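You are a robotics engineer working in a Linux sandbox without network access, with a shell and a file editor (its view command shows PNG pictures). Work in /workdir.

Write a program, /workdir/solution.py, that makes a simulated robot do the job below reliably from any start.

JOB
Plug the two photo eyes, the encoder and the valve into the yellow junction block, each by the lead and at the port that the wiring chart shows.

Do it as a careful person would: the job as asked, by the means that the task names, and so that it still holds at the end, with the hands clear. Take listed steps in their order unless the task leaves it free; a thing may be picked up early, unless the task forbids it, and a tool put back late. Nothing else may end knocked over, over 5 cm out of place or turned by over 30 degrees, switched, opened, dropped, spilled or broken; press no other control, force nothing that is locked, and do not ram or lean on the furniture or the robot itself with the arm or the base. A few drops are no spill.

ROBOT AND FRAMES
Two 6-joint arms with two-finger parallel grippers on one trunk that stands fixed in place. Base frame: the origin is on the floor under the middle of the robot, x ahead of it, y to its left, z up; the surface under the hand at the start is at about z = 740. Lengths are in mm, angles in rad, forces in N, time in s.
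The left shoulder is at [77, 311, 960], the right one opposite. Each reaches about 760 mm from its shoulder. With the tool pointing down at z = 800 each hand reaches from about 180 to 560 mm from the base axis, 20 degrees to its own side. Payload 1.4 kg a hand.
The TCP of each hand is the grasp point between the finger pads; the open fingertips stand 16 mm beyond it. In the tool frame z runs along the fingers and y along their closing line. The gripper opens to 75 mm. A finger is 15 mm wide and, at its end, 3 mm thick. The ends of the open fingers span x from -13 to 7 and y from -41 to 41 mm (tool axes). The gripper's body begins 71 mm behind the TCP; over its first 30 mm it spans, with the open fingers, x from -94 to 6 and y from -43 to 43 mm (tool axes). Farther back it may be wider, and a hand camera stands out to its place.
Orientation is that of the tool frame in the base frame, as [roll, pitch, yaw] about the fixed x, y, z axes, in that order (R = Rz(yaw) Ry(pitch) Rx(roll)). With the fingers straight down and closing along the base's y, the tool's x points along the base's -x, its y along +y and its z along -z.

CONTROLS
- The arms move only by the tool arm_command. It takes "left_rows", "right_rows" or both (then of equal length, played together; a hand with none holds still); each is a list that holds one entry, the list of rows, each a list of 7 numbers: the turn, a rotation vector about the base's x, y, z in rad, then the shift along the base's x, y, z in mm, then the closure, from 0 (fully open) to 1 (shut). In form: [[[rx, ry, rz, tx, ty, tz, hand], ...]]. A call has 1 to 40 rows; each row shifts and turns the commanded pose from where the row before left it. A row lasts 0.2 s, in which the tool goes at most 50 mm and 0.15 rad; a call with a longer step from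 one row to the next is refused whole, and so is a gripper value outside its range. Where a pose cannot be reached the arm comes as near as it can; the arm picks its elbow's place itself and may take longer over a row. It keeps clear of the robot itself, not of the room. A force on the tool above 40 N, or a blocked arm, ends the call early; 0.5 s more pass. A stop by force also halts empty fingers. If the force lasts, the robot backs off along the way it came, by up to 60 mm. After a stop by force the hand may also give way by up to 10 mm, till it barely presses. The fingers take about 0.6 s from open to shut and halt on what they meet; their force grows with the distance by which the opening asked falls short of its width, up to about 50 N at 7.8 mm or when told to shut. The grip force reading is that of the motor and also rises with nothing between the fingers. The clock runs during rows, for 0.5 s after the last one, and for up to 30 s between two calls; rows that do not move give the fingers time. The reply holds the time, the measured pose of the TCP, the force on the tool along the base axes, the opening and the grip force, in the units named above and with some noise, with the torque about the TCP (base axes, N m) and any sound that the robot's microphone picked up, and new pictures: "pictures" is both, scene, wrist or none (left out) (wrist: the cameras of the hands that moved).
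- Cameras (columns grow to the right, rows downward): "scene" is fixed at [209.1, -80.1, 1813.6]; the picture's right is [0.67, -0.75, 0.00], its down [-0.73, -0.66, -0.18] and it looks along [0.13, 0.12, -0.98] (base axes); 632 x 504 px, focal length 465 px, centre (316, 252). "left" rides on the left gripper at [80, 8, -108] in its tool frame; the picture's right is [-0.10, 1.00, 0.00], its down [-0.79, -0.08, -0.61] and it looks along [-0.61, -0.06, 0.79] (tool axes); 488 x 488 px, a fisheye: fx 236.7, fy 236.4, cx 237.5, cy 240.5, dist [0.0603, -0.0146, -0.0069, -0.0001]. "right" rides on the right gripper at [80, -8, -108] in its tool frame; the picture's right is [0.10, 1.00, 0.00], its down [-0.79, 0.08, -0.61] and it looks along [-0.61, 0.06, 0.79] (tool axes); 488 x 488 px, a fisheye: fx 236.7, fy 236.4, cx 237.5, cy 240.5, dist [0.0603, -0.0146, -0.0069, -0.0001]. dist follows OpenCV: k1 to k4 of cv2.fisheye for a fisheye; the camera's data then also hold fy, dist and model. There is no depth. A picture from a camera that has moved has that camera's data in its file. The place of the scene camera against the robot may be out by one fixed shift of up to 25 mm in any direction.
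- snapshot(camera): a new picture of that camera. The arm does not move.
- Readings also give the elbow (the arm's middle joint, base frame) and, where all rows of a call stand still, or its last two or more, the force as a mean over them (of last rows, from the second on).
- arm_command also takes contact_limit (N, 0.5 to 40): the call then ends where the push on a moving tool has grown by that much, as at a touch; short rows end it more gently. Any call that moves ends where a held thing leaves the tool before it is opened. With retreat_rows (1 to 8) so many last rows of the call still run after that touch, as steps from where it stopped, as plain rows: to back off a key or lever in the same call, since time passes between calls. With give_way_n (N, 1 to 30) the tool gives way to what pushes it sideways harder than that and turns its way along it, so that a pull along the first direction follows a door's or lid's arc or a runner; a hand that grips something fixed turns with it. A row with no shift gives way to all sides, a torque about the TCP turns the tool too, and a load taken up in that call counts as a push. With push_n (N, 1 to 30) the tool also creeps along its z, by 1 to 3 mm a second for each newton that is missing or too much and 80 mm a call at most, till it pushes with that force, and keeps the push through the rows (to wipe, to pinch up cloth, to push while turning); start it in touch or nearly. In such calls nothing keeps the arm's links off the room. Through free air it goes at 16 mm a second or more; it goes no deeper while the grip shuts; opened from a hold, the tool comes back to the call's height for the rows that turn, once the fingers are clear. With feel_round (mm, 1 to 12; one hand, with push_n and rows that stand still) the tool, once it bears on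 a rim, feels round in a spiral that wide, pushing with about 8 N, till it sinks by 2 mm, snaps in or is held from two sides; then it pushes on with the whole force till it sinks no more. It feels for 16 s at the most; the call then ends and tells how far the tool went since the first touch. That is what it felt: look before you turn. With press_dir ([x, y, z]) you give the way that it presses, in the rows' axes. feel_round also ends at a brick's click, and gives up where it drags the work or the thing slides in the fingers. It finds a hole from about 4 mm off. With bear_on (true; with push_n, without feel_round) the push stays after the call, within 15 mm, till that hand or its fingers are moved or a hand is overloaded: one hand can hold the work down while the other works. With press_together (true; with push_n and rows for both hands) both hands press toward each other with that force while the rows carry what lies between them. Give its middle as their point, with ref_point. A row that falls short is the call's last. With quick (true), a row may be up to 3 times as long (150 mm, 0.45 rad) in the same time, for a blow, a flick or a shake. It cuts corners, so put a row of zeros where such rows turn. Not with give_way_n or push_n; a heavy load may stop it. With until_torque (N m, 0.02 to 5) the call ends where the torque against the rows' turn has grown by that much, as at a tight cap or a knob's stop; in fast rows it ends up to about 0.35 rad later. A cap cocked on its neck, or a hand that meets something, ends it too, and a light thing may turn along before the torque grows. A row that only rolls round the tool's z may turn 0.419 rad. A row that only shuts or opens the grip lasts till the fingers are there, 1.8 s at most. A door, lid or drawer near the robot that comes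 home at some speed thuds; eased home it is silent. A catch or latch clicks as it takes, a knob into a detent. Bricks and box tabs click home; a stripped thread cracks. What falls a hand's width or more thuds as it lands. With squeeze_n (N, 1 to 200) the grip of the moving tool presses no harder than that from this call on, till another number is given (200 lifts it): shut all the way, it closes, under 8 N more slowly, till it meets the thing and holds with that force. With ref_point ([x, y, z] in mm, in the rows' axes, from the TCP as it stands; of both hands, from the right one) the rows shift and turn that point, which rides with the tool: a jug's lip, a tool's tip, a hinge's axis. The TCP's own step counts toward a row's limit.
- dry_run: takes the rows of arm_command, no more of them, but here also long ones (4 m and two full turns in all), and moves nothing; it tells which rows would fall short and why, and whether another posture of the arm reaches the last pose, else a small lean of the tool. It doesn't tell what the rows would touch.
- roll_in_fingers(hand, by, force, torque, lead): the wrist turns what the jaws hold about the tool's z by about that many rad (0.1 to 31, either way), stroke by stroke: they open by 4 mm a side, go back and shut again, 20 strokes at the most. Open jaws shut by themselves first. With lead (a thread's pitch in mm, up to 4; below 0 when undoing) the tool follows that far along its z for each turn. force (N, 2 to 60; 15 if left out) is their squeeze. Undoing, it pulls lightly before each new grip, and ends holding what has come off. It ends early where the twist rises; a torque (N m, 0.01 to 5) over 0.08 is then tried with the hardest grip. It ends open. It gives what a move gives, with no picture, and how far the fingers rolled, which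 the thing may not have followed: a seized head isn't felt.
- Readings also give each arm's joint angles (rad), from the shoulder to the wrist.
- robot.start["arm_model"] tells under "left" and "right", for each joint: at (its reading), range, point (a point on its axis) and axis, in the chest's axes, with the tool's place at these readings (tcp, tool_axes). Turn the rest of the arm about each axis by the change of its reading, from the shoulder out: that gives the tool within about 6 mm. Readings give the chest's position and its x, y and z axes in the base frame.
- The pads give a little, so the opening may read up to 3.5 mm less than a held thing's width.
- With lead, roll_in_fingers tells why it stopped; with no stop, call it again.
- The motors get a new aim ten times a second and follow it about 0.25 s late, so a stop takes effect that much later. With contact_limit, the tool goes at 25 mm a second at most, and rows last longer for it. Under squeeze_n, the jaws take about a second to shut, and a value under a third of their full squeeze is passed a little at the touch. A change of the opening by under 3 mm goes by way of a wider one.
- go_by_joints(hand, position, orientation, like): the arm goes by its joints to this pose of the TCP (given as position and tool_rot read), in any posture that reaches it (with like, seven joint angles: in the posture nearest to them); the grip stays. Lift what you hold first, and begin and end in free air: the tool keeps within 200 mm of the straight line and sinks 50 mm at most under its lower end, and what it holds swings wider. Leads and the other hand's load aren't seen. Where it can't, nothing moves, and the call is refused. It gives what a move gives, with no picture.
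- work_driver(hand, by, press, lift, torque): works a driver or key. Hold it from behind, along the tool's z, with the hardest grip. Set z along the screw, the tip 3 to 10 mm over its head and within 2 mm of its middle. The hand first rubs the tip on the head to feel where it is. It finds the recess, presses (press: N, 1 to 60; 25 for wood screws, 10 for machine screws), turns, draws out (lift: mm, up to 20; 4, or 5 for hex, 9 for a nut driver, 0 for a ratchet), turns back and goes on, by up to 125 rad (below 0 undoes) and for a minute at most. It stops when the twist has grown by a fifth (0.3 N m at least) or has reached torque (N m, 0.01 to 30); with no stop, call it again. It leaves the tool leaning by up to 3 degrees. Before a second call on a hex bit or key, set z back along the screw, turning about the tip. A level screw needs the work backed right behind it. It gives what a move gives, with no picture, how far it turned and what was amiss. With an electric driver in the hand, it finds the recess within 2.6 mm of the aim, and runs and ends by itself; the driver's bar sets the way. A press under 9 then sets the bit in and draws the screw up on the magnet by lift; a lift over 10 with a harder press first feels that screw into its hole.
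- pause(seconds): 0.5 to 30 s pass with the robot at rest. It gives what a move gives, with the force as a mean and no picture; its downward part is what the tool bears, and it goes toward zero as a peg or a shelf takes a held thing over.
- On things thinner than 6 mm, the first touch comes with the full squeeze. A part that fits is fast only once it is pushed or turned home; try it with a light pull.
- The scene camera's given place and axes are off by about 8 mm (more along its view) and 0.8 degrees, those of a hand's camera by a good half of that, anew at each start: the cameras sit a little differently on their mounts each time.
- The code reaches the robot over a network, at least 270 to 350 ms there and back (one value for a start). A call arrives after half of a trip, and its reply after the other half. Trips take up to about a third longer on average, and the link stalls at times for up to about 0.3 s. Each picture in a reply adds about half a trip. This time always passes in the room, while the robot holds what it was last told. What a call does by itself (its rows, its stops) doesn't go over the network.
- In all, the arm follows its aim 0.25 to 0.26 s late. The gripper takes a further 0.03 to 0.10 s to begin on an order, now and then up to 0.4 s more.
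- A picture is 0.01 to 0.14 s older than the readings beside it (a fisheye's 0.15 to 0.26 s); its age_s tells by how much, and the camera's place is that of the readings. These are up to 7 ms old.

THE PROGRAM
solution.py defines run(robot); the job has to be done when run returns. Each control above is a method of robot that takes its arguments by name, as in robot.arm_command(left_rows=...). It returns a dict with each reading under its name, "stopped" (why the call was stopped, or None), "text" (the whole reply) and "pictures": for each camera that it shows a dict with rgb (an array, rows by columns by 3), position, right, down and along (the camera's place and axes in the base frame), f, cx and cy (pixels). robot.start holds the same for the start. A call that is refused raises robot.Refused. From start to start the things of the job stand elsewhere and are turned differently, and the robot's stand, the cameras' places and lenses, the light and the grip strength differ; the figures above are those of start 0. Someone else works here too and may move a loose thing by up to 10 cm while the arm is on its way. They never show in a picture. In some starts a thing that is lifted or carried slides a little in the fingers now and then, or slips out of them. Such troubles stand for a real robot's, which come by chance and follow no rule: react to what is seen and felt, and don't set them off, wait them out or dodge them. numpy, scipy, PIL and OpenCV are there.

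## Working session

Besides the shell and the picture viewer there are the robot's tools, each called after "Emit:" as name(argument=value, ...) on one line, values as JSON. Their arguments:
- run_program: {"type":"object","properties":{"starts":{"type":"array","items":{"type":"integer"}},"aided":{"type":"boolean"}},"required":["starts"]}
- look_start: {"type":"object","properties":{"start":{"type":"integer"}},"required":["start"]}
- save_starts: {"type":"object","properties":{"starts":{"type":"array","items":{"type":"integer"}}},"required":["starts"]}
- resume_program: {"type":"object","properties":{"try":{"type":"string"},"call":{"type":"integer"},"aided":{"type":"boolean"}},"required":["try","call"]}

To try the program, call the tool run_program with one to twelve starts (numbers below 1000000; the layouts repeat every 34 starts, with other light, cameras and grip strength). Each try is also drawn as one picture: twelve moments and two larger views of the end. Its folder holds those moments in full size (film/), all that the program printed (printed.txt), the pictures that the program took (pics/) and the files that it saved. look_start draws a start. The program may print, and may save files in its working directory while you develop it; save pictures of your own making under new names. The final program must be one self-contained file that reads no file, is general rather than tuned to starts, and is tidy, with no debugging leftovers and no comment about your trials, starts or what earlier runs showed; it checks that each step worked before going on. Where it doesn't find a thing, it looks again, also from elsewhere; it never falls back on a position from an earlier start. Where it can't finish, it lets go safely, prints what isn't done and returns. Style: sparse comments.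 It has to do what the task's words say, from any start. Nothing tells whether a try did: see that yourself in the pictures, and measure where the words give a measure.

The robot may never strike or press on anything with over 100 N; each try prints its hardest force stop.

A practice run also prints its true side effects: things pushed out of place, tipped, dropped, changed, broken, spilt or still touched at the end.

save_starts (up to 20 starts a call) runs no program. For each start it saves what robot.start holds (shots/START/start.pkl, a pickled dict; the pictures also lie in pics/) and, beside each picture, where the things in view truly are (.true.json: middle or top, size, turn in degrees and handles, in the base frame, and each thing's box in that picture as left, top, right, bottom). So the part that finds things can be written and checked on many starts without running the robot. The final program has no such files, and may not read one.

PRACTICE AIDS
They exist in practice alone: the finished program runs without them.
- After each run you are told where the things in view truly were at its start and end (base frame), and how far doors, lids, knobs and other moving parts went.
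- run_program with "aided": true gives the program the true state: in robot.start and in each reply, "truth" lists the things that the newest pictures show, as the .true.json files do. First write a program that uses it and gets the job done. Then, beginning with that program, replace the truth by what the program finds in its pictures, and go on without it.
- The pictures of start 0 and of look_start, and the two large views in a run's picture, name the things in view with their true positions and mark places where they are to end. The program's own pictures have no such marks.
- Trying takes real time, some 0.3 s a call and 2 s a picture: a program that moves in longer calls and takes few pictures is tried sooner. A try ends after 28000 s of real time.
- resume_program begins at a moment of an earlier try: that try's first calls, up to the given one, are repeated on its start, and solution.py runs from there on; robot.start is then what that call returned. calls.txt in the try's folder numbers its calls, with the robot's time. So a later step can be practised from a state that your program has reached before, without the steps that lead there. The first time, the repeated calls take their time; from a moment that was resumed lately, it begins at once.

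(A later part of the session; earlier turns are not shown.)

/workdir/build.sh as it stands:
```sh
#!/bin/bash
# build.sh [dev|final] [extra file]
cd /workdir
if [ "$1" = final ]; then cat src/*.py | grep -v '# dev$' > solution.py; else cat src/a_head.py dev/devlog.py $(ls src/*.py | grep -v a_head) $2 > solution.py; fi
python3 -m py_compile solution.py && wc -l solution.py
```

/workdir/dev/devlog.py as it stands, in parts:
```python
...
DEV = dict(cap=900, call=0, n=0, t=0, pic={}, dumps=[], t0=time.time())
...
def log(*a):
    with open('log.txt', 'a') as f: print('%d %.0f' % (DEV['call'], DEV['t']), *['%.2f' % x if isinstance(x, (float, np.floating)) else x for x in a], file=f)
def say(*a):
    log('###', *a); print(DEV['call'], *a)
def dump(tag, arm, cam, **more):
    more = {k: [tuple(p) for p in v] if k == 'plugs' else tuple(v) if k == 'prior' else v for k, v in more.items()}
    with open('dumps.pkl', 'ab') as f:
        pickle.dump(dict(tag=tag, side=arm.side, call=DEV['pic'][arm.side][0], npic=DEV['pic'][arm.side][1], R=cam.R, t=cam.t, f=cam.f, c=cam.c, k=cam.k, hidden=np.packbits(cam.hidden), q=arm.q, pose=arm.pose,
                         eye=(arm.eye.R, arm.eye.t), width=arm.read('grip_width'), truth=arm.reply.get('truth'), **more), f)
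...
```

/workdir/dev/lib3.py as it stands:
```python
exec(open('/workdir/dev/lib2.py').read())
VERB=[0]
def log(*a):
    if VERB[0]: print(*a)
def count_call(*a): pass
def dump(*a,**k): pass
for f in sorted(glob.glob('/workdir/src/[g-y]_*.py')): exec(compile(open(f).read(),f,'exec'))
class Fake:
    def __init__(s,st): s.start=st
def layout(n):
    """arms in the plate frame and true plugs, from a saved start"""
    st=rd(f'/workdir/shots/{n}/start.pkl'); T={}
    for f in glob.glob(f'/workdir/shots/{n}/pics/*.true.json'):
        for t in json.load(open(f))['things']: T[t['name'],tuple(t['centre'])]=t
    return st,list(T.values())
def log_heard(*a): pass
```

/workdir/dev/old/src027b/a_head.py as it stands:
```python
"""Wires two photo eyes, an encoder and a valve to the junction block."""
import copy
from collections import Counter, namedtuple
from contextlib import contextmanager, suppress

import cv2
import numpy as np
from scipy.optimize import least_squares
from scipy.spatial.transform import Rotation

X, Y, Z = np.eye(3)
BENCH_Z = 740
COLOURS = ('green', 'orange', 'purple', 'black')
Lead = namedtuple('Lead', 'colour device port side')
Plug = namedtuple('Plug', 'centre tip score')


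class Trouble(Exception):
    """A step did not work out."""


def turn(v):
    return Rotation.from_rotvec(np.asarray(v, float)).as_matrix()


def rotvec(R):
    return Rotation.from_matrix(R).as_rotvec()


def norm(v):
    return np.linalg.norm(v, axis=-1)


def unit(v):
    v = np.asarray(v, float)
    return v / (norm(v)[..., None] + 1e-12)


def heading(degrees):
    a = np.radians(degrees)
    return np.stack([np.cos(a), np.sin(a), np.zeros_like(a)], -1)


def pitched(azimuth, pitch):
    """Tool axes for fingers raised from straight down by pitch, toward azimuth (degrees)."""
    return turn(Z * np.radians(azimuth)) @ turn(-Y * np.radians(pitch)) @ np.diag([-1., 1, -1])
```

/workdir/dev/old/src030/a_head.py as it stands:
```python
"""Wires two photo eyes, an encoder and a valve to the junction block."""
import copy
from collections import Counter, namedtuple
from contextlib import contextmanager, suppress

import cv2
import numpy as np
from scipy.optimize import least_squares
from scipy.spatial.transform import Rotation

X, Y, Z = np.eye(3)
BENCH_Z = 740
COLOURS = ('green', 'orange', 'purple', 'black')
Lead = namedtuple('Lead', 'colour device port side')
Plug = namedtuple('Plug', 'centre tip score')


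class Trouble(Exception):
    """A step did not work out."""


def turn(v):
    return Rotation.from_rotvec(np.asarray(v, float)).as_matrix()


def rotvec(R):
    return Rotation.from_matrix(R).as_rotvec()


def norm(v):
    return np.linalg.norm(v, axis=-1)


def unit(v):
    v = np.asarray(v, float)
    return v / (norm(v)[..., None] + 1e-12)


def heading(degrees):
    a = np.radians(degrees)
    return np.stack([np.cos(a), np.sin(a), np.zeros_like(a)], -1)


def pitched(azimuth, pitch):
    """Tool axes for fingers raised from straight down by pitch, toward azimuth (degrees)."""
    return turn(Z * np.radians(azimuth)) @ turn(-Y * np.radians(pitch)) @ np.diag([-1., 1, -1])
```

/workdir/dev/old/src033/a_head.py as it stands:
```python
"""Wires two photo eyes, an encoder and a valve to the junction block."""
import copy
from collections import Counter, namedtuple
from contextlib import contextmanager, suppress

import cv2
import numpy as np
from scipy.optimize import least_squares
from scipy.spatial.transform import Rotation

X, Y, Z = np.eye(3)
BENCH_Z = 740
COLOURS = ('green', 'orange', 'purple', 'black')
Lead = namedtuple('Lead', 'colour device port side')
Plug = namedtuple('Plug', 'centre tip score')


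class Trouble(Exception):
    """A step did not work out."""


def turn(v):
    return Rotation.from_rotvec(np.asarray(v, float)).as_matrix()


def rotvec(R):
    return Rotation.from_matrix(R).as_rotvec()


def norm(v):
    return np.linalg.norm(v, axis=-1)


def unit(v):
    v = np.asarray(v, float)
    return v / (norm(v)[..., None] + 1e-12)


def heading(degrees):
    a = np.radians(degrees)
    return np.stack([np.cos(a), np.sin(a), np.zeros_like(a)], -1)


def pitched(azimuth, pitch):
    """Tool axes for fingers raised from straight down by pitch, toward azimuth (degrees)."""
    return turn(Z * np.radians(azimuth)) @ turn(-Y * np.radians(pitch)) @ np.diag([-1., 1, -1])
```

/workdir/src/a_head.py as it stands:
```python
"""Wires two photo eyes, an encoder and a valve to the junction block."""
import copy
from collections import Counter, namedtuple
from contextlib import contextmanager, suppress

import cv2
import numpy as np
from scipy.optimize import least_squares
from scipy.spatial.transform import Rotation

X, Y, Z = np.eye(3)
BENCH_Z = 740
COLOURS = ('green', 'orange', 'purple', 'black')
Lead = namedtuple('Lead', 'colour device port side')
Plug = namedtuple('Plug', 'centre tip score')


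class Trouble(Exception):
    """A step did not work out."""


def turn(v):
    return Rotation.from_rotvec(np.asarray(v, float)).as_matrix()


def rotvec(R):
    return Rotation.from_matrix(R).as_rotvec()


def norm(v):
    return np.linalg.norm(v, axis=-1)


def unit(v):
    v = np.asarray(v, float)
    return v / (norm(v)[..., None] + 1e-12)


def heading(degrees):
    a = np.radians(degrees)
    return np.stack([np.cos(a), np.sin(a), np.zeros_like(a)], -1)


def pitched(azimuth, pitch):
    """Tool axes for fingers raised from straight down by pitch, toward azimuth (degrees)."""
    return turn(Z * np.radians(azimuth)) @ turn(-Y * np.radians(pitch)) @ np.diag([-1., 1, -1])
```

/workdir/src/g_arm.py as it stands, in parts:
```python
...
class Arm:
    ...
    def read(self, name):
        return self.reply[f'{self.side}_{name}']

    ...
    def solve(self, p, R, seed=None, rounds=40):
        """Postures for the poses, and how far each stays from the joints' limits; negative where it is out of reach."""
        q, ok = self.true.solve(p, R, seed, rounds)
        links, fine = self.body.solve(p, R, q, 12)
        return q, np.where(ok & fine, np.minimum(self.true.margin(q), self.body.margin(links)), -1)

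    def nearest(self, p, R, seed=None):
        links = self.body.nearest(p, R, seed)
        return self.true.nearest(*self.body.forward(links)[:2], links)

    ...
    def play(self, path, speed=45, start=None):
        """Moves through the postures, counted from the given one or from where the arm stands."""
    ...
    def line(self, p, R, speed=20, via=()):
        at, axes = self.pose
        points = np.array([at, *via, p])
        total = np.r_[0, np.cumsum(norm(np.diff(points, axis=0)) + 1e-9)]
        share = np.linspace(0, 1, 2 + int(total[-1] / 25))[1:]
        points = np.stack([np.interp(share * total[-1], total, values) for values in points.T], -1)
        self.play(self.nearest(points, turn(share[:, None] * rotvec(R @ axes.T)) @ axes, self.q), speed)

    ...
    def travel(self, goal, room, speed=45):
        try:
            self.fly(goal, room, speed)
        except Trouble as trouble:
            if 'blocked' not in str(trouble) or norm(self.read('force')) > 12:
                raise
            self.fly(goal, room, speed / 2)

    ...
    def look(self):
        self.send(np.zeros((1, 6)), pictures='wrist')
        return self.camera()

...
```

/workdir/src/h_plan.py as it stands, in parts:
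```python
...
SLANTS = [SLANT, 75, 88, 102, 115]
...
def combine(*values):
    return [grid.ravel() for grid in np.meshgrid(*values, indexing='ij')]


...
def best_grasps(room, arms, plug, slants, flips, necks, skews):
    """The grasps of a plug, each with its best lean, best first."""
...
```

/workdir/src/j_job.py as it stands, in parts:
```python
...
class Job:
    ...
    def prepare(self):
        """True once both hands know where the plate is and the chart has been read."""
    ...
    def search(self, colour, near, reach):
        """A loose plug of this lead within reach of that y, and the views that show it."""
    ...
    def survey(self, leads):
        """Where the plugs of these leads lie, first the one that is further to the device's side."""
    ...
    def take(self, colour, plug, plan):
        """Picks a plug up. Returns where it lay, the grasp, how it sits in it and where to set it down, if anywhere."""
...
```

```bash
cd /workdir; ls runs/028_start12 runs/028_start12/film runs/028_start12/pics | head -100; cat dev/v.py; cat dev/chart_track.py
```

```text
runs/028_start12:
calls.txt
dumps.pkl
film
film.png
log.txt
pics
printed.txt
solution.py

runs/028_start12/film:
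00_0s.png
01_17s.png
02_33s.png
03_46s.png
04_62s.png
05_76s.png
06_88s.png
07_100s.png
08_112s.png
09_129s.png
10_144s.png
11_153s.png

runs/028_start12/pics:
000_left.json
000_left.png
000_right.json
000_right.png
000_scene.json
000_scene.png
003_left.json
003_left.png
006_left.json
006_left.png
009_left.json
009_left.png
013_right.json
013_right.png
016_right.json
016_right.png
019_right.json
019_right.png
022_right.json
022_right.png
024_right.json
024_right.png
027_right.json
027_right.png
031_left.json
031_left.png
034_left.json
034_left.png
036_left.json
036_left.png
039_left.json
039_left.png
043_left.json
043_left.png
046_left.json
046_left.png
048_left.json
048_left.png
051_left.json
051_left.png
057_left.json
057_left.png
061_left.json
061_left.png
063_right.json
063_right.png
066_right.json
066_right.png
069_right.json
069_right.png
071_right.json
071_right.png
073_right.json
073_right.png
076_right.json
076_right.png
078_right.json
078_right.png
081_right.json
081_right.png
083_right.json
083_right.png
085_right.json
085_right.png
088_right.json
088_right.png
"""v.py RUN cols scale [x0,y0,x1,y1] call[:tag] ... -> view/a.png"""
exec(open('/workdir/dev/lib3.py').read())
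def dumps(run):
    out=[]
    with open(run+'/dumps.pkl','rb') as f:
        while True:
            try: out.append(pickle.load(f))
            except EOFError: break
    calls=sorted({d['call'] for d in out})
    for d in out: d.setdefault('npic',calls.index(d['call']))
    return out
def camof(run,d):
    rgb=cv2.imread(d.get('file') or sorted([f for f in glob.glob(run+'/pics/*.png') if '/000_' not in f],key=lambda f:int(f.split('/')[-1].split('_')[0]))[d['npic']])[:,:,::-1].copy()
    cam=Camera(dict(rgb=rgb,position=d['t'],right=d['R'][:,0],down=d['R'][:,1],along=d['R'][:,2],f=d['f'][0],fy=d['f'][1],cx=d['c'][0],cy=d['c'][1],dist=d['k']))
    cam.hidden=np.unpackbits(d['hidden'])[:488*488].reshape(488,488)
    return cam
def findrun(s): return sorted(glob.glob(f'/workdir/runs/{s}' if '_' in s else f'/workdir/runs/*_start{s}'))[-1]
def draw(run,d,box,sc,plain=False):
    cam=camof(run,d); x0,y0,x1,y1=box; im=gam(zoom(cam.rgb,x0,y0,x1,y1,sc)) if sc>=1 else gam(cv2.resize(cam.rgb[y0:y1,x0:x1],None,fx=sc,fy=sc,interpolation=cv2.INTER_AREA))
    def pts(P,col):
        for u,v in (cam.project(P)+.5-[x0,y0])*sc: cv2.circle(im,(int(u),int(v)),0 if sc<3 else 1,col,-1)
    if not plain:
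        if d['tag']=='reg':
            room=Room(); room.seated=d['seated']; pts(Outline(cam,room.solids,BENCH,cam.hidden).P,(255,0,255))
        for k,p in enumerate(d.get('plugs',[])):
            p=Plug(*p); A=plug_axes(p.tip,Y+.01*X); o=Outline(cam.within(A,p.centre),plug_model(d['colour'])); pts(p.centre+o.P@A.T,(255,0,0) if k==0 else (255,255,0))
    cv2.putText(im,f"{d['call']} {d['tag']}",(2,12),0,.45,(255,255,255),1)
    return im
if __name__=='__main__' and sys.argv[0].endswith('v.py'):
    run=findrun(sys.argv[1]); D=dumps(run); cols=int(sys.argv[2]); sc=float(sys.argv[3]); A=sys.argv[4:]; box=(0,0,488,488)
    if ',' in A[0]: box=tuple(map(int,A.pop(0).split(',')))
    ims=[]
    for a in A:
        if '/' in a: r,a=a.split('/'); run=findrun(r); D=dumps(run)
        c,_,tag=a.partition(':'); plain=tag=='-'; tag='' if plain else tag
        d=min([d for d in D if not tag or d['tag']==tag][::-1],key=lambda d:abs(d['call']-int(c)))
        ims.append(draw(run,d,box,sc,plain))
    wr('a',tile(ims,cols))
exec(open('/workdir/dev/v.py').read().split("if __name__")[0])
for r in sys.argv[1:]:
    last=None; o=[]
    for d in dumps(findrun(r)):
        for t in d['truth'] or []:
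            if 'chart' in t['name']:
                v=(*map(int,t['centre'][:2]),int(t['yaw']),t['tilt'])
                if v!=last: o.append((d['call'],v)); last=v
    print(r,o[:8])
```

Emit:
look_start(start=12)

```text
time_s: 0.0
left_position: [275.7, 438.4, 971.4]
left_tool_rot: [3.134, -0.002, -3.142]
left_force: [-0.8, 0.8, 0.5]
left_wrist_torque: [0.02, -0.02, 0.02]
left_grip_width: 74.9
left_gripper_force: 0.0
left_joint angles: [-0.487, 0.082, 0.0, 1.775, 1.283, 1.578, -0.485]
left_elbow: [96.5, 320.4, 1222.4]
right_position: [242.6, -482.6, 1026.5]
right_tool_rot: [-3.133, 0.0, 3.138]
right_force: [-0.1, 0.1, 0.4]
right_wrist_torque: [-0.05, -0.01, 0.01]
right_grip_width: 74.9
right_gripper_force: 0.0
right_joint angles: [-0.675, 0.082, 0.0, 1.555, 1.499, 1.578, -0.672]
right_elbow: [94.9, -326.9, 1224.3]
chest position: [-0.0, -0.1, 960.2]
chest axes: [[1.0, -0.0004, 0.0], [0.0004, 1.0, 0.0], [0.0, 0.0, 1.0]]
pictures: runs/034_start12/pics/000_scene.png, runs/034_start12/pics/000_right.png, runs/034_start12/pics/000_left.png
```

View /workdir/runs/034_start12/pics/000_scene.png

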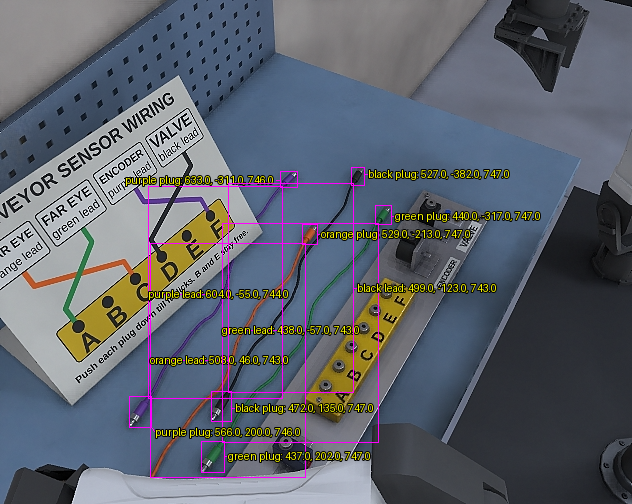

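View /workdir/runs/028_start12/film.png

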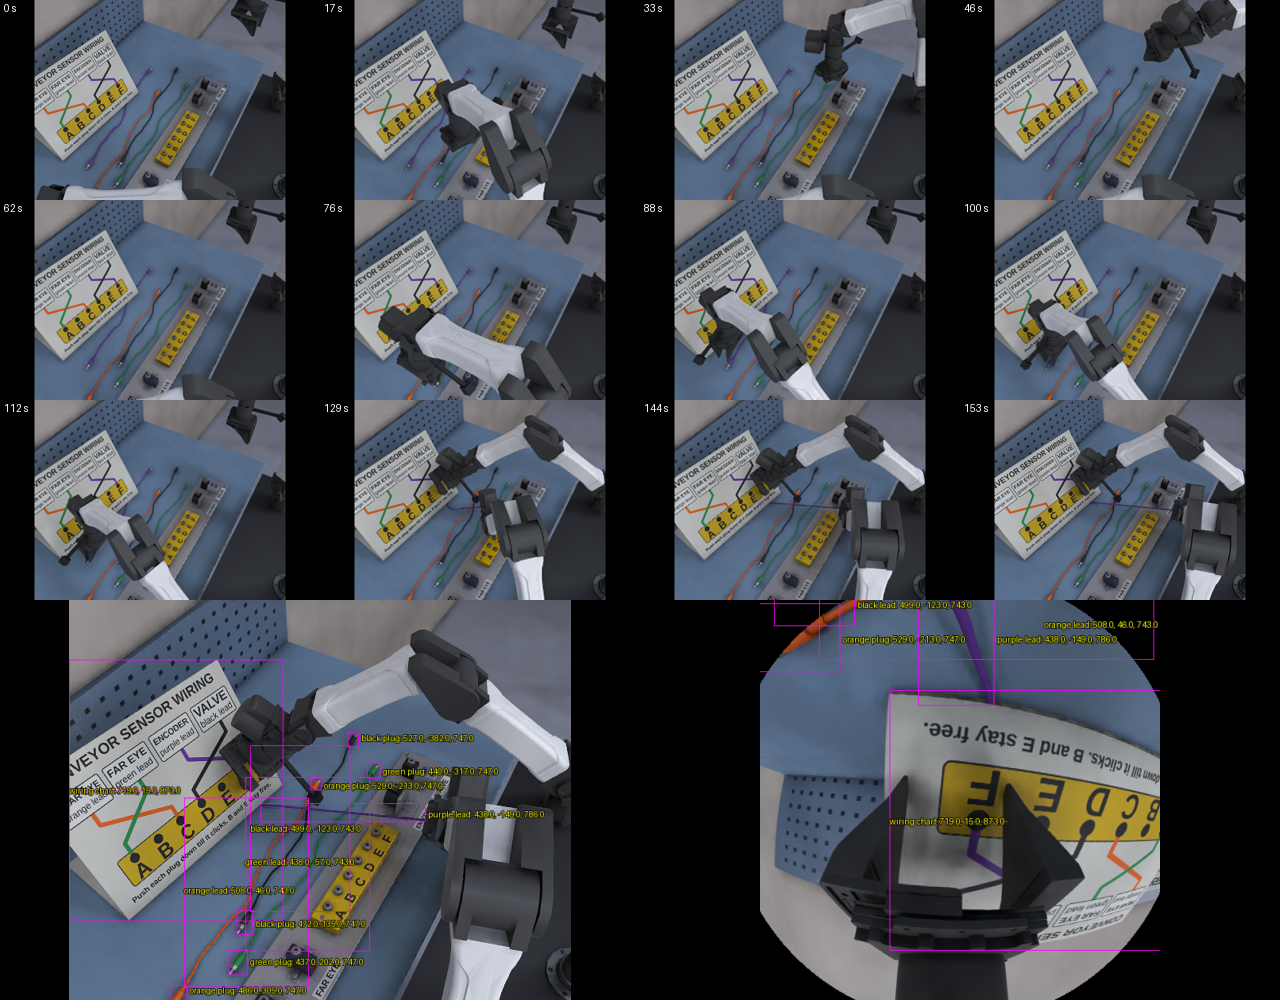

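```bash
cd /workdir; cat > dev/x_c3.py <<'EOF'


def chart_truth(job, arm):
    return [(np.round((np.array(t['centre']) - job.fit[:3]) @ turn(Z * job.fit[3]))[:2], t['yaw'], t['tilt']) for t in arm.reply.get('truth') or [] if 'chart' in t['name']]


def wire(self):
    room = self.room
    lead = next(l for l in room.leads if l.colour == 'purple')
    ends = self.survey([lead])[lead]
    corner, other = sorted(room.foot, key=lambda c: abs(c[1]))
    out = unit(corner - other); side = np.sign(out[1]); back = np.cross(out, Z) * side
    puller, holder = self.arms if side > 0 else self.arms[::-1]
    inner = max(ends, key=lambda c: c @ out)
    plug, _ = self.search('purple', inner[1], 240)

    def plan(at):
        gs = best_grasps(room, [puller], at, SLANTS, [1], [0, 1], [0])
        log('grasps', *[np.array(g[1:]) for g in gs[:6]])
        return min(gs, key=lambda g: g.cost + 60 * g.neck), None
    plug, grasp, held, rest = self.take('purple', plug, plan)
    say('picked', DEV['call'])
    r0 = norm(plug.centre - corner)

    def pose(al, r, z, lean):
        d = out * np.cos(np.radians(al)) - back * np.sin(np.radians(al))
        return grasp._replace(lean=lean, skew=0, neck=0).pose(Plug(corner + r * d + z * Z, d, 1))[:2]

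    def reach(al, r, z):
        leans = sorted(range(-60, 61, 5), key=abs)
        ps, Rs = map(np.array, zip(*[pose(al, r, z, lean) for lean in leans]))
        q, m = puller.solve(ps, Rs, puller.q)
        k = (m >= .03).argmax()
        log('reach', al, r, leans[k], m[k])
        return ps[k], Rs[k]
    q = puller.q; path = []
    for al in (15, 35, 55):
        q = puller.nearest(*reach(al, r0 - 25, 40), q); path.append(q)
    puller.play(path, 20)
    dump('brace', puller, puller.look()); log('swung', puller.read('force'), chart_truth(self, puller))

    inset, az, pitch = combine(np.arange(90, 200, 15), np.arange(0, 45, 5), [65, 70, 75])
    R = np.array([pitched(a * side, b) @ turn(-Z * side * np.pi / 2) for a, b in zip(az, pitch)])
    p = corner - inset[:, None] * out + 32 * (Z + .58 * back) - 2 * back - 16 * R[..., 2]
    q, m = holder.solve(p + 8 * back, R)
    k = (inset + az + 2000 * np.maximum(.03 - m, 0)).argmin(); p, R = p[k], R[k]
    log('prop', inset[k], az[k], pitch[k], m[k])
    holder.width = 2
    holder.travel(holder.nearest(p - 60 * R[:, 2] + 25 * Z, R, q[k]), room)
    holder.line(p - 15 * R[:, 2], R, 10)
    holder.line(p, R, 5)
    dump('brace', holder, holder.look()); log('brace', holder.pose[0] - p, holder.read('force'), chart_truth(self, holder))
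    say('braced')
    for r in (-15, 0, 15, 30, 45, 60, 80, 100, 120, 140, 160, 180, 200):
        pp, RR = reach(ALPHA, r0 + r, np.interp(r0 + r, (130, 260), (40, 100)))
        puller.line(pp, RR, 8)
        holder.line(p, R, 8)
        dump('brace', puller, puller.look())
        f = np.array(puller.read('force'))
        log('pull', r, puller.pose[0] - pp, f, holder.pose[0] - p, holder.read('force'), puller.read('grip_width'), chart_truth(self, puller))
        if norm(f) > 25 or puller.read('grip_width') < 1:
            break
    dump('brace', holder, holder.look())
    say('pulled')
Job.wire = wire
ALPHA = 78
def run(robot):
    job = Job(robot); DEV['job'] = job
    job.prepare()
    try:
        job.wire()
    except Trouble as t:
        say(t)
EOF
./build.sh dev dev/x_c3.py
```

```text
1744 solution.py
```

Emit:
run_program(starts=[12,23,26], aided=true)

```text
start 12: the program ran to its end; ended at 182 s after 94 calls; force stops 0; side effects: test purple lead b is still touched; test chart is still touched; picture: runs/035_start12/film.png
truly, at the start (base frame, mm): orange lead middle [508.0, 46.0, 743.0]; orange plug middle [486.0, 305.0, 747.0], turned -176.0 degrees; orange plug middle [529.0, -213.0, 747.0], turned 5.0 degrees; green lead middle [438.0, -57.0, 743.0]; green plug middle [437.0, 202.0, 747.0], turned 180.0 degrees; green plug middle [440.0, -317.0, 747.0], turned 180.0 degrees; purple lead middle [604.0, -55.0, 744.0]; purple plug middle [566.0, 200.0, 746.0], turned 6.0 degrees; purple plug middle [633.0, -311.0, 746.0], turned 176.0 degrees; black lead middle [499.0, -123.0, 743.0]; black plug middle [472.0, 135.0, 747.0], turned -175.0 degrees; black plug middle [527.0, -382.0, 747.0], turned -174.0 degrees
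truly, at the end (base frame, mm): orange lead middle [508.0, 46.0, 743.0]; orange plug middle [486.0, 305.0, 747.0], turned -176.0 degrees; orange plug middle [529.0, -213.0, 747.0], turned 5.0 degrees; green lead middle [438.0, -57.0, 743.0]; green plug middle [437.0, 202.0, 747.0], turned 180.0 degrees; green plug middle [440.0, -317.0, 747.0], turned 180.0 degrees; purple lead middle [586.0, -47.0, 750.0]; purple plug middle [569.0, 198.0, 747.0], turned -177.0 degrees; purple plug middle [490.0, -202.0, 778.0], turned 112.0 degrees; black lead middle [499.0, -123.0, 743.0]; black plug middle [472.0, 135.0, 747.0], turned -175.0 degrees; black plug middle [527.0, -382.0, 747.0], turned -174.0 degrees; wiring chart middle [730.0, 22.0, 873.0], turned -97.0 degrees
47 picked 47
54 braced
94 pulled

start 23: the program ran to its end; ended at 184 s after 91 calls; force stops 0; side effects: test purple lead a is still touched; picture: runs/035_start23/film.png
truly, at the start (base frame, mm): orange lead middle [588.0, 110.0, 743.0]; orange plug middle [557.0, 366.0, 747.0], turned 4.0 degrees; orange plug middle [627.0, -146.0, 747.0], turned 8.0 degrees; green lead middle [540.0, -11.0, 743.0]; green plug middle [533.0, 249.0, 747.0], turned -179.0 degrees; green plug middle [547.0, -270.0, 747.0], turned -179.0 degrees; purple lead middle [724.0, 31.0, 746.0]; purple plug middle [778.0, 281.0, 746.0], turned -6.0 degrees; purple plug middle [668.0, -222.0, 747.0], turned 169.0 degrees; black lead middle [579.0, 30.0, 744.0]; black plug middle [587.0, 288.0, 747.0], turned 180.0 degrees; black plug middle [597.0, -228.0, 746.0], turned 7.0 degrees
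truly, at the end (base frame, mm): orange lead middle [588.0, 109.0, 743.0]; orange plug middle [557.0, 366.0, 747.0], turned 12.0 degrees; orange plug middle [627.0, -146.0, 747.0], turned 8.0 degrees; green lead middle [540.0, -11.0, 743.0]; green plug middle [533.0, 249.0, 747.0], turned -179.0 degrees; green plug middle [547.0, -270.0, 747.0], turned -179.0 degrees; purple lead middle [528.0, 77.0, 770.0]; purple plug middle [355.0, 191.0, 835.0], turned -100.0 degrees; purple plug middle [652.0, -138.0, 747.0], turned 25.0 degrees; black lead middle [579.0, 30.0, 744.0]; black plug middle [585.0, 288.0, 747.0], turned 179.0 degrees; black plug middle [596.0, -229.0, 747.0], turned -175.0 degrees; wiring chart middle [845.0, -21.0, 873.0], turned -79.0 degrees
45 picked 45
51 braced
91 pulled

start 26: the program ran to its end; ended at 110 s after 44 calls; force stops 0; side effects: none; picture: runs/035_start26/film.png
truly, at the start (base frame, mm): orange lead middle [567.0, 88.0, 743.0]; orange plug middle [567.0, 348.0, 747.0], turned 180.0 degrees; orange plug middle [567.0, -171.0, 747.0], turned 0.0 degrees; green lead middle [537.0, 24.0, 743.0]; green plug middle [544.0, 283.0, 747.0], turned 178.0 degrees; green plug middle [531.0, -236.0, 747.0], turned 178.0 degrees; purple lead middle [701.0, -60.0, 744.0]; purple plug middle [659.0, 196.0, 747.0], turned -171.0 degrees; purple plug middle [743.0, -315.0, 747.0], turned -170.0 degrees; black lead middle [594.0, 13.0, 743.0]; black plug middle [597.0, 273.0, 747.0], turned 178.0 degrees; black plug middle [591.0, -247.0, 747.0], turned 179.0 degrees
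truly, at the end (base frame, mm): orange lead middle [567.0, 88.0, 743.0]; orange plug middle [567.0, 348.0, 747.0], turned 180.0 degrees; orange plug middle [567.0, -171.0, 747.0], turned 0.0 degrees; green lead middle [537.0, 24.0, 743.0]; green plug middle [544.0, 283.0, 747.0], turned 178.0 degrees; green plug middle [531.0, -236.0, 747.0], turned 178.0 degrees; purple lead middle [703.0, -60.0, 744.0]; purple plug middle [659.0, 196.0, 747.0], turned -171.0 degrees; purple plug middle [753.0, -314.0, 747.0], turned -168.0 degrees; black lead middle [594.0, 13.0, 743.0]; black plug middle [597.0, 273.0, 747.0], turned 178.0 degrees; black plug middle [591.0, -247.0, 747.0], turned 179.0 degrees; wiring chart middle [814.0, 40.0, 873.0], turned -95.0 degrees
44 the fingers missed the purple plug
```

```bash
cd /workdir; for s in 12 23 26; do echo == $s; grep -E 'grasps|swung|prop|brace|pull|hover|near|down|shut|held|reach' runs/035_start$s/log.txt | cut -c1-230; done
```

```text
== 12
16 48 chart ([Lead(colour='orange', device='near eye', port='C', side=1.0), Lead(colour='green', device='far eye', port='A', side=1.0), Lead(colour='purple', device='encoder', port='F', side=-1.0), Lead(colour='black', device='val
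30 83 grasps [88.   1.  15.   0.   0.  15.8] [102.    1.   15.    0.    0.   17.2] [115.    1.   15.    0.    0.   18.5] [75.    1.   20.    0.    0.   47.89] [102.    1.   15.    1.    0.   49.1] [115.   1.  15.   1.   0.  53.]
33 91 hover (array([ 293.7 , -261.44,    7.16]), array([-0.09, -1.  , -0.  ]), 0.93) (array([ 293.71, -261.41,    7.09]), array([-0.08, -1.  , -0.  ]), 0.93)
35 95  near [ 293.12 -259.85    7.09] [-0.08 -1.   -0.  ] 0.97 [ 14.06  -1.47 -36.99] [0.6, 0.0, -0.2]
37 99  near [ 292.92 -259.63    7.09] [-0.07 -1.   -0.  ] 0.98 [  4.46  -1.69 -14.25] [-2.4, -0.1, 0.4]
39 102  near [ 292.64 -260.23    7.09] [-0.07 -1.   -0.  ] 0.99 [ 2.74 -0.65 -9.8 ] [-0.5, 0.2, 1.5]
41 106  down [-0.52 -0.68 -0.04] 0.19 [-0.9, 1.3, 2.0]
43 108  shut [0.16 0.71 1.33] -1.46 [-0.05 -0.08 -0.25] 12.40 [2.4, 0.3, 5.5]
47 114   held [ 1.12  0.21 13.26] [ 1.   -0.02  0.03] 0.69 12.40
47 114 reach 15 114.33 0 0.03
47 114 reach 35 114.33 0 0.15
47 114 reach 55 114.33 0 0.21
49 121 swung [1.5, -0.2, 0.4] [(array([384.,  72.]), -97.0, 0)]
49 121 prop 90 5 70 0.05
54 132 brace [-1.72 -0.07  0.22] [-3.5, 3.5, 2.0] [(array([385.,  72.]), -97.0, 0)]
54 132 ### braced
54 132 reach 78 124.33 0 0.26
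55 136   !! right hand out of reach, approached as far as the arm can: row 15 (row 15: the arm would meet the other arm; short by 3.0 mm and 0.017 rad)
57 138 pull -15 [ 12.15 -17.07   0.09] [ 4.2 -5.1 -0.3] [-0.19  3.62 -1.23] [-6.1, 5.5, 2.2] 12.30 [(array([388.,  74.]), -97.0, 0)]
57 138 reach 78 139.33 0 0.32
58 140   !! right hand out of reach, approached as far as the arm can: row 1 (row 1: the arm would meet the other arm; short by 8.0 mm and 0.017 rad)
60 142 pull 0 [ 25.41 -12.3   -4.08] [ 3.3 -2.5  0.6] [-0.3   2.23 -1.32] [-4.3, 4.7, 1.8] 12.30 [(array([389.,  74.]), -97.0, 0)]
60 142 reach 78 154.33 0 0.38
61 143   !! right hand out of reach, approached as far as the arm can: row 1 (row 1: the arm would meet the other arm; short by 6.0 mm and 0.017 rad)
63 145 pull 15 [ 40.47 -11.   -11.12] [ 4.6 -2.8  1.1] [ 0.4   1.35 -0.76] [-4.7, 3.3, -0.3] 12.30 [(array([389.,  74.]), -97.0, 0)]
63 145 reach 78 169.33 0 0.43
64 147   !! right hand out of reach, approached as far as the arm can: row 1 (row 1: the arm would meet the other arm; short by 6.0 mm and 0.0 rad)
66 149 pull 30 [ 54.82  -9.91 -18.29] [ 5.2 -3.3  0.8] [ 0.2   1.06 -0.95] [-4.6, 5.0, -0.1] 12.30 [(array([389.,  74.]), -97.0, 0)]
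66 149 reach 78 184.33 0 0.47
67 150   !! right hand out of reach, approached as far as the arm can: row 1 (row 1: the arm would meet the other arm; short by 7.0 mm and 0.0 rad)
69 152 pull 45 [ 68.49  -8.32 -24.77] [ 3.6 -3.2  0.2] [-0.38  0.32 -1.03] [0.9, 1.0, -1.7] 12.30 [(array([389.,  74.]), -97.0, 0)]
69 152 reach 78 199.33 0 0.50
70 154   !! right hand out of reach, approached as far as the arm can: row 1 (row 1: the arm would meet the other arm; short by 5.0 mm and 0.0 rad)
72 156 pull 60 [ 83.44  -7.62 -31.68] [ 5.1 -2.8  0.3] [-0.53  0.17 -2.03] [-8.4, 9.8, 1.0] 12.30 [(array([389.,  74.]), -97.0, 0)]
72 156 reach 78 219.33 0 0.51
73 157   !! right hand out of reach, approached as far as the arm can: row 1 (row 1: the arm would meet the other arm; short by 8.0 mm and 0.0 rad)
75 159 pull 80 [103.4   -6.57 -40.81] [ 4.6 -2.9  1. ] [-0.21 -0.26 -1.38] [-3.7, 5.4, -0.6] 12.30 [(array([389.,  73.]), -97.0, 0)]
75 159 reach 78 239.33 0 0.52
76 161   !! right hand out of reach, approached as far as the arm can: row 1 (row 1: the arm would meet the other arm; short by 8.0 mm and 0.0 rad)
78 163 pull 100 [122.85  -5.13 -49.82] [ 4.3 -3.3  0.3] [ 0.34 -0.74 -0.58] [1.3, 0.5, -2.0] 12.30 [(array([389.,  73.]), -97.0, 0)]
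78 163 reach 78 259.33 0 0.52
79 164   !! right hand out of reach, approached as far as the arm can: row 1 (row 1: the arm would meet the other arm; short by 7.0 mm and 0.0 rad)
81 166 pull 120 [142.1   -3.41 -58.57] [ 5.1 -1.7  0.7] [ 0.27 -0.66 -0.67] [1.5, -1.6, -3.6] 12.30 [(array([389.,  73.]), -97.0, 0)]
81 166 reach 78 279.33 0 0.55
82 168   !! right hand out of reach, approached as far as the arm can: row 1 (row 1: the arm would meet the other arm; short by 7.0 mm and 0.0 rad)
84 170 pull 140 [162.46  -2.47 -58.73] [ 4.6 -4.   1. ] [-0.4  -0.48 -0.46] [-4.7, 6.7, -1.0] 12.30 [(array([389.,  73.]), -97.0, 0)]
84 170 reach 78 299.33 0 0.58
85 171   !! right hand out of reach, approached as far as the arm can: row 1 (row 1: the arm would meet the other arm; short by 8.0 mm and 0.0 rad)
87 173 pull 160 [182.02  -1.22 -58.5 ] [ 2.7 -2.7 -0.4] [-0.08 -0.5   0.56] [2.2, -1.5, -5.0] 12.30 [(array([389.,  73.]), -97.0, 0)]
87 173 reach 78 319.33 0 0.60
88 175   !! right hand out of reach, approached as far as the arm can: row 1 (row 1: the arm would meet the other arm; short by 8.0 mm and 0.0 rad)
90 177 pull 180 [202.07   0.12 -58.4 ] [ 3.2 -4.  -0.9] [-0.28 -0.2  -0.23] [0.6, 1.4, -2.6] 12.30 [(array([389.,  73.]), -97.0, 0)]
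90 177 reach 78 339.33 0 0.62
91 178   !! right hand out of reach, approached as far as the arm can: row 1 (row 1: the arm would meet the other arm; short by 8.0 mm and 0.0 rad)
93 180 pull 200 [222.03   1.56 -58.5 ] [ 3.3 -3.8  0.8] [-0.18 -0.2  -0.03] [-0.8, 1.2, -3.4] 12.30 [(array([389.,  73.]), -97.0, 0)]
94 182 ### pulled
== 23
15 45 chart ([Lead(colour='orange', device='near eye', port='C', side=1.0), Lead(colour='green', device='far eye', port='A', side=1.0), Lead(colour='purple', device='encoder', port='F', side=-1.0), Lead(colour='black', device='val
28 78 grasps [102.    1.  -50.    1.    0.   66.6] [ 88.     1.   -50.     1.     0.    66.83] [115.     1.   -50.     1.     0.    72.81] [102.     1.   -45.     0.     0.   148.54] [ 88.    1.  -50.    0.    0.  163.5] [115.    
31 86 hover (array([338.97, 283.82,   7.59]), array([0.15, 0.99, 0.  ]), 0.93) (array([339.57, 283.19,   7.02]), array([ 0.16,  0.99, -0.  ]), 0.93) (array([325.25, 157.7 ,   7.58]), array([-0.64,  0.77, -0.  ]), 0.45)
33 89  near [340.41 280.17   7.59] [0.14 0.99 0.  ] 0.95 [ 12.41   1.37 -41.38] [-2.0, -0.4, -0.1]
35 92  near [340.38 279.82   7.59] [0.11 0.99 0.  ] 0.98 [  1.81  -1.26 -14.58] [-2.2, 0.4, 0.5]
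37 96  near [340.51 279.19   7.59] [0.14 0.99 0.  ] 0.98 [  3.01  -0.61 -10.03] [-2.1, -0.5, 1.1]
39 99  down [0.31 4.57 1.32] 2.63 [-4.8, 1.3, 1.7]
41 103  shut [0.76 1.12 2.09] -0.55 [-0.09  0.35  0.08] 6.20 [0.5, -0.1, 3.9]
45 108   held [23.67 -0.28  9.6 ] [ 0.98 -0.03 -0.21] 0.66 6.20
45 108 reach 15 119.31 -25 0.11
45 108 reach 35 119.31 -20 0.06
45 108 reach 55 119.31 -30 0.06
47 116 swung [-1.1, 1.1, -0.8] [(array([393., -47.]), -83.0, 0)]
47 116 prop 150 30 75 0.04
51 126 brace [1.61 0.16 4.29] [-4.2, -2.6, 2.6] [(array([407., -37.]), -79.0, 0)]
51 126 ### braced
51 126 reach 78 129.31 0 -1.00
54 135 pull -15 [ 5.66  2.46 -1.  ] [ 3.9 -1.  -0.8] [1.77 0.48 4.49] [-0.4, 0.4, 1.1] 5.80 [(array([406., -34.]), -79.0, 0)]
54 135 reach 78 144.31 10 0.04
57 139 pull 0 [15.11  1.4   0.1 ] [ 5.8 -0.5 -2.8] [0.   3.73 4.19] [-4.5, 0.5, 2.2] 5.80 [(array([404., -26.]), -78.0, 0)]
57 139 reach 78 159.31 0 0.11
60 144 pull 15 [19.63 -3.1  -1.08] [13.5 -0.8 -4.8] [-2.34  6.71  3.78] [-9.4, -0.7, 5.2] 5.80 [(array([401., -20.]), -77.0, 0)]
60 144 reach 78 174.31 0 0.20
63 148 pull 30 [-50.12   2.61  -0.99] [ 2.3 -0.6  0. ] [ 0.92 -0.78 -3.56] [-3.8, 0.4, 4.4] 5.80 [(array([407., -22.]), -79.0, 0)]
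63 148 reach 78 189.31 0 0.26
66 153 pull 45 [-1.24  1.32  0.17] [ 2.3 -2.3 -1. ] [-0.02 -3.31 -5.34] [2.0, 2.4, -0.4] 5.80 [(array([407., -22.]), -79.0, 0)]
66 153 reach 78 204.31 0 0.32
69 157 pull 60 [-0.42 -0.53 -0.03] [-0.7 -0.2 -0.6] [-1.64 -5.22 -7.72] [2.5, 2.3, -1.7] 5.80 [(array([407., -22.]), -79.0, 0)]
69 157 reach 78 224.31 0 0.39
72 161 pull 80 [-0.03 -0.11 -0.25] [ 1.9 -0.5 -0.3] [ 0.25 -2.52 -2.15] [4.4, 3.1, -2.1] 5.80 [(array([407., -22.]), -79.0, 0)]
72 161 reach 78 244.31 0 0.45
75 164 pull 100 [1.46 1.03 0.25] [ 1.1 -0.1 -0.3] [0.06 0.65 0.91] [3.5, 2.1, -2.3] 5.80 [(array([407., -22.]), -79.0, 0)]
75 164 reach 78 264.31 0 0.50
78 168 pull 120 [-0.26  0.25 -0.34] [ 1.6 -0.2 -0.5] [-0.19 -0.24 -0.48] [-1.3, -0.8, 2.0] 5.80 [(array([407., -22.]), -79.0, 0)]
78 168 reach 78 284.31 0 0.56
81 172 pull 140 [-0.3  -0.42  0.79] [ 0.9 -0.1 -0.5] [-0.13  1.24  0.52] [-1.8, -0.4, -0.6] 5.80 [(array([407., -22.]), -79.0, 0)]
81 172 reach 78 304.31 0 0.61
84 176 pull 160 [ 0.58 -0.18 -0.47] [ 2.2  0.  -0.1] [-0.72 -1.54 -1.87] [0.2, -0.1, 1.1] 5.80 [(array([407., -22.]), -79.0, 0)]
84 176 reach 78 324.31 0 0.66
87 179 pull 180 [-0.37 -0.35 -0.26] [ 1.6  0.2 -1.2] [ 0.49 -0.32  0.71] [0.4, 1.1, -1.1] 5.80 [(array([407., -22.]), -79.0, 0)]
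87 179 reach 78 344.31 0 0.71
90 183 pull 200 [ 0.38 -0.12  0.36] [ 1.5 -0.5  0.7] [ 0.47 -0.34  0.61] [-0.4, 0.0, 0.3] 5.80 [(array([407., -22.]), -79.0, 0)]
91 184 ### pulled
== 26
15 46 chart ([Lead(colour='orange', device='near eye', port='C', side=1.0), Lead(colour='green', device='far eye', port='A', side=1.0), Lead(colour='purple', device='encoder', port='F', side=-1.0), Lead(colour='black', device='val
29 82 grasps [88.   1.  45.   1.   0.  59.9] [75.   1.  45.   1.   0.  63.3] [102.    1.   45.    1.    0.   64.1] [115.    1.   50.    1.    0.   70.5] [ 88.     1.    40.     0.     0.   118.26] [ 75.    1.   40.    0.    0.  12
32 90 hover (array([ 301.62, -317.33,    7.16]), array([ 0.17, -0.99, -0.  ]), 0.88) (array([ 301.6 , -317.33,    7.2 ]), array([ 0.17, -0.99,  0.  ]), 0.89)
34 94  near [ 303.06 -315.45    7.2 ] [ 0.18 -0.98  0.  ] 0.94 [ 13.86   0.31 -39.31] [0.1, -0.2, 1.0]
36 98  near [ 305.81 -315.59    7.2 ] [ 0.19 -0.98  0.  ] 0.91 [  3.23   3.41 -14.08] [-0.2, 0.0, 0.5]
38 101  near [ 309.15 -315.45    7.2 ] [ 0.18 -0.98  0.  ] 0.92 [  2.91   3.78 -10.44] [3.3, -0.8, -0.8]
40 104  down [ 0.03 -4.12 -5.61] 6.94 [-3.6, -0.3, 1.4]
42 108  shut [-1.54  9.98  0.05] -6.50 [-0.1  -0.09 -0.33] 0.00 [-3.4, 0.2, 1.9]
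```

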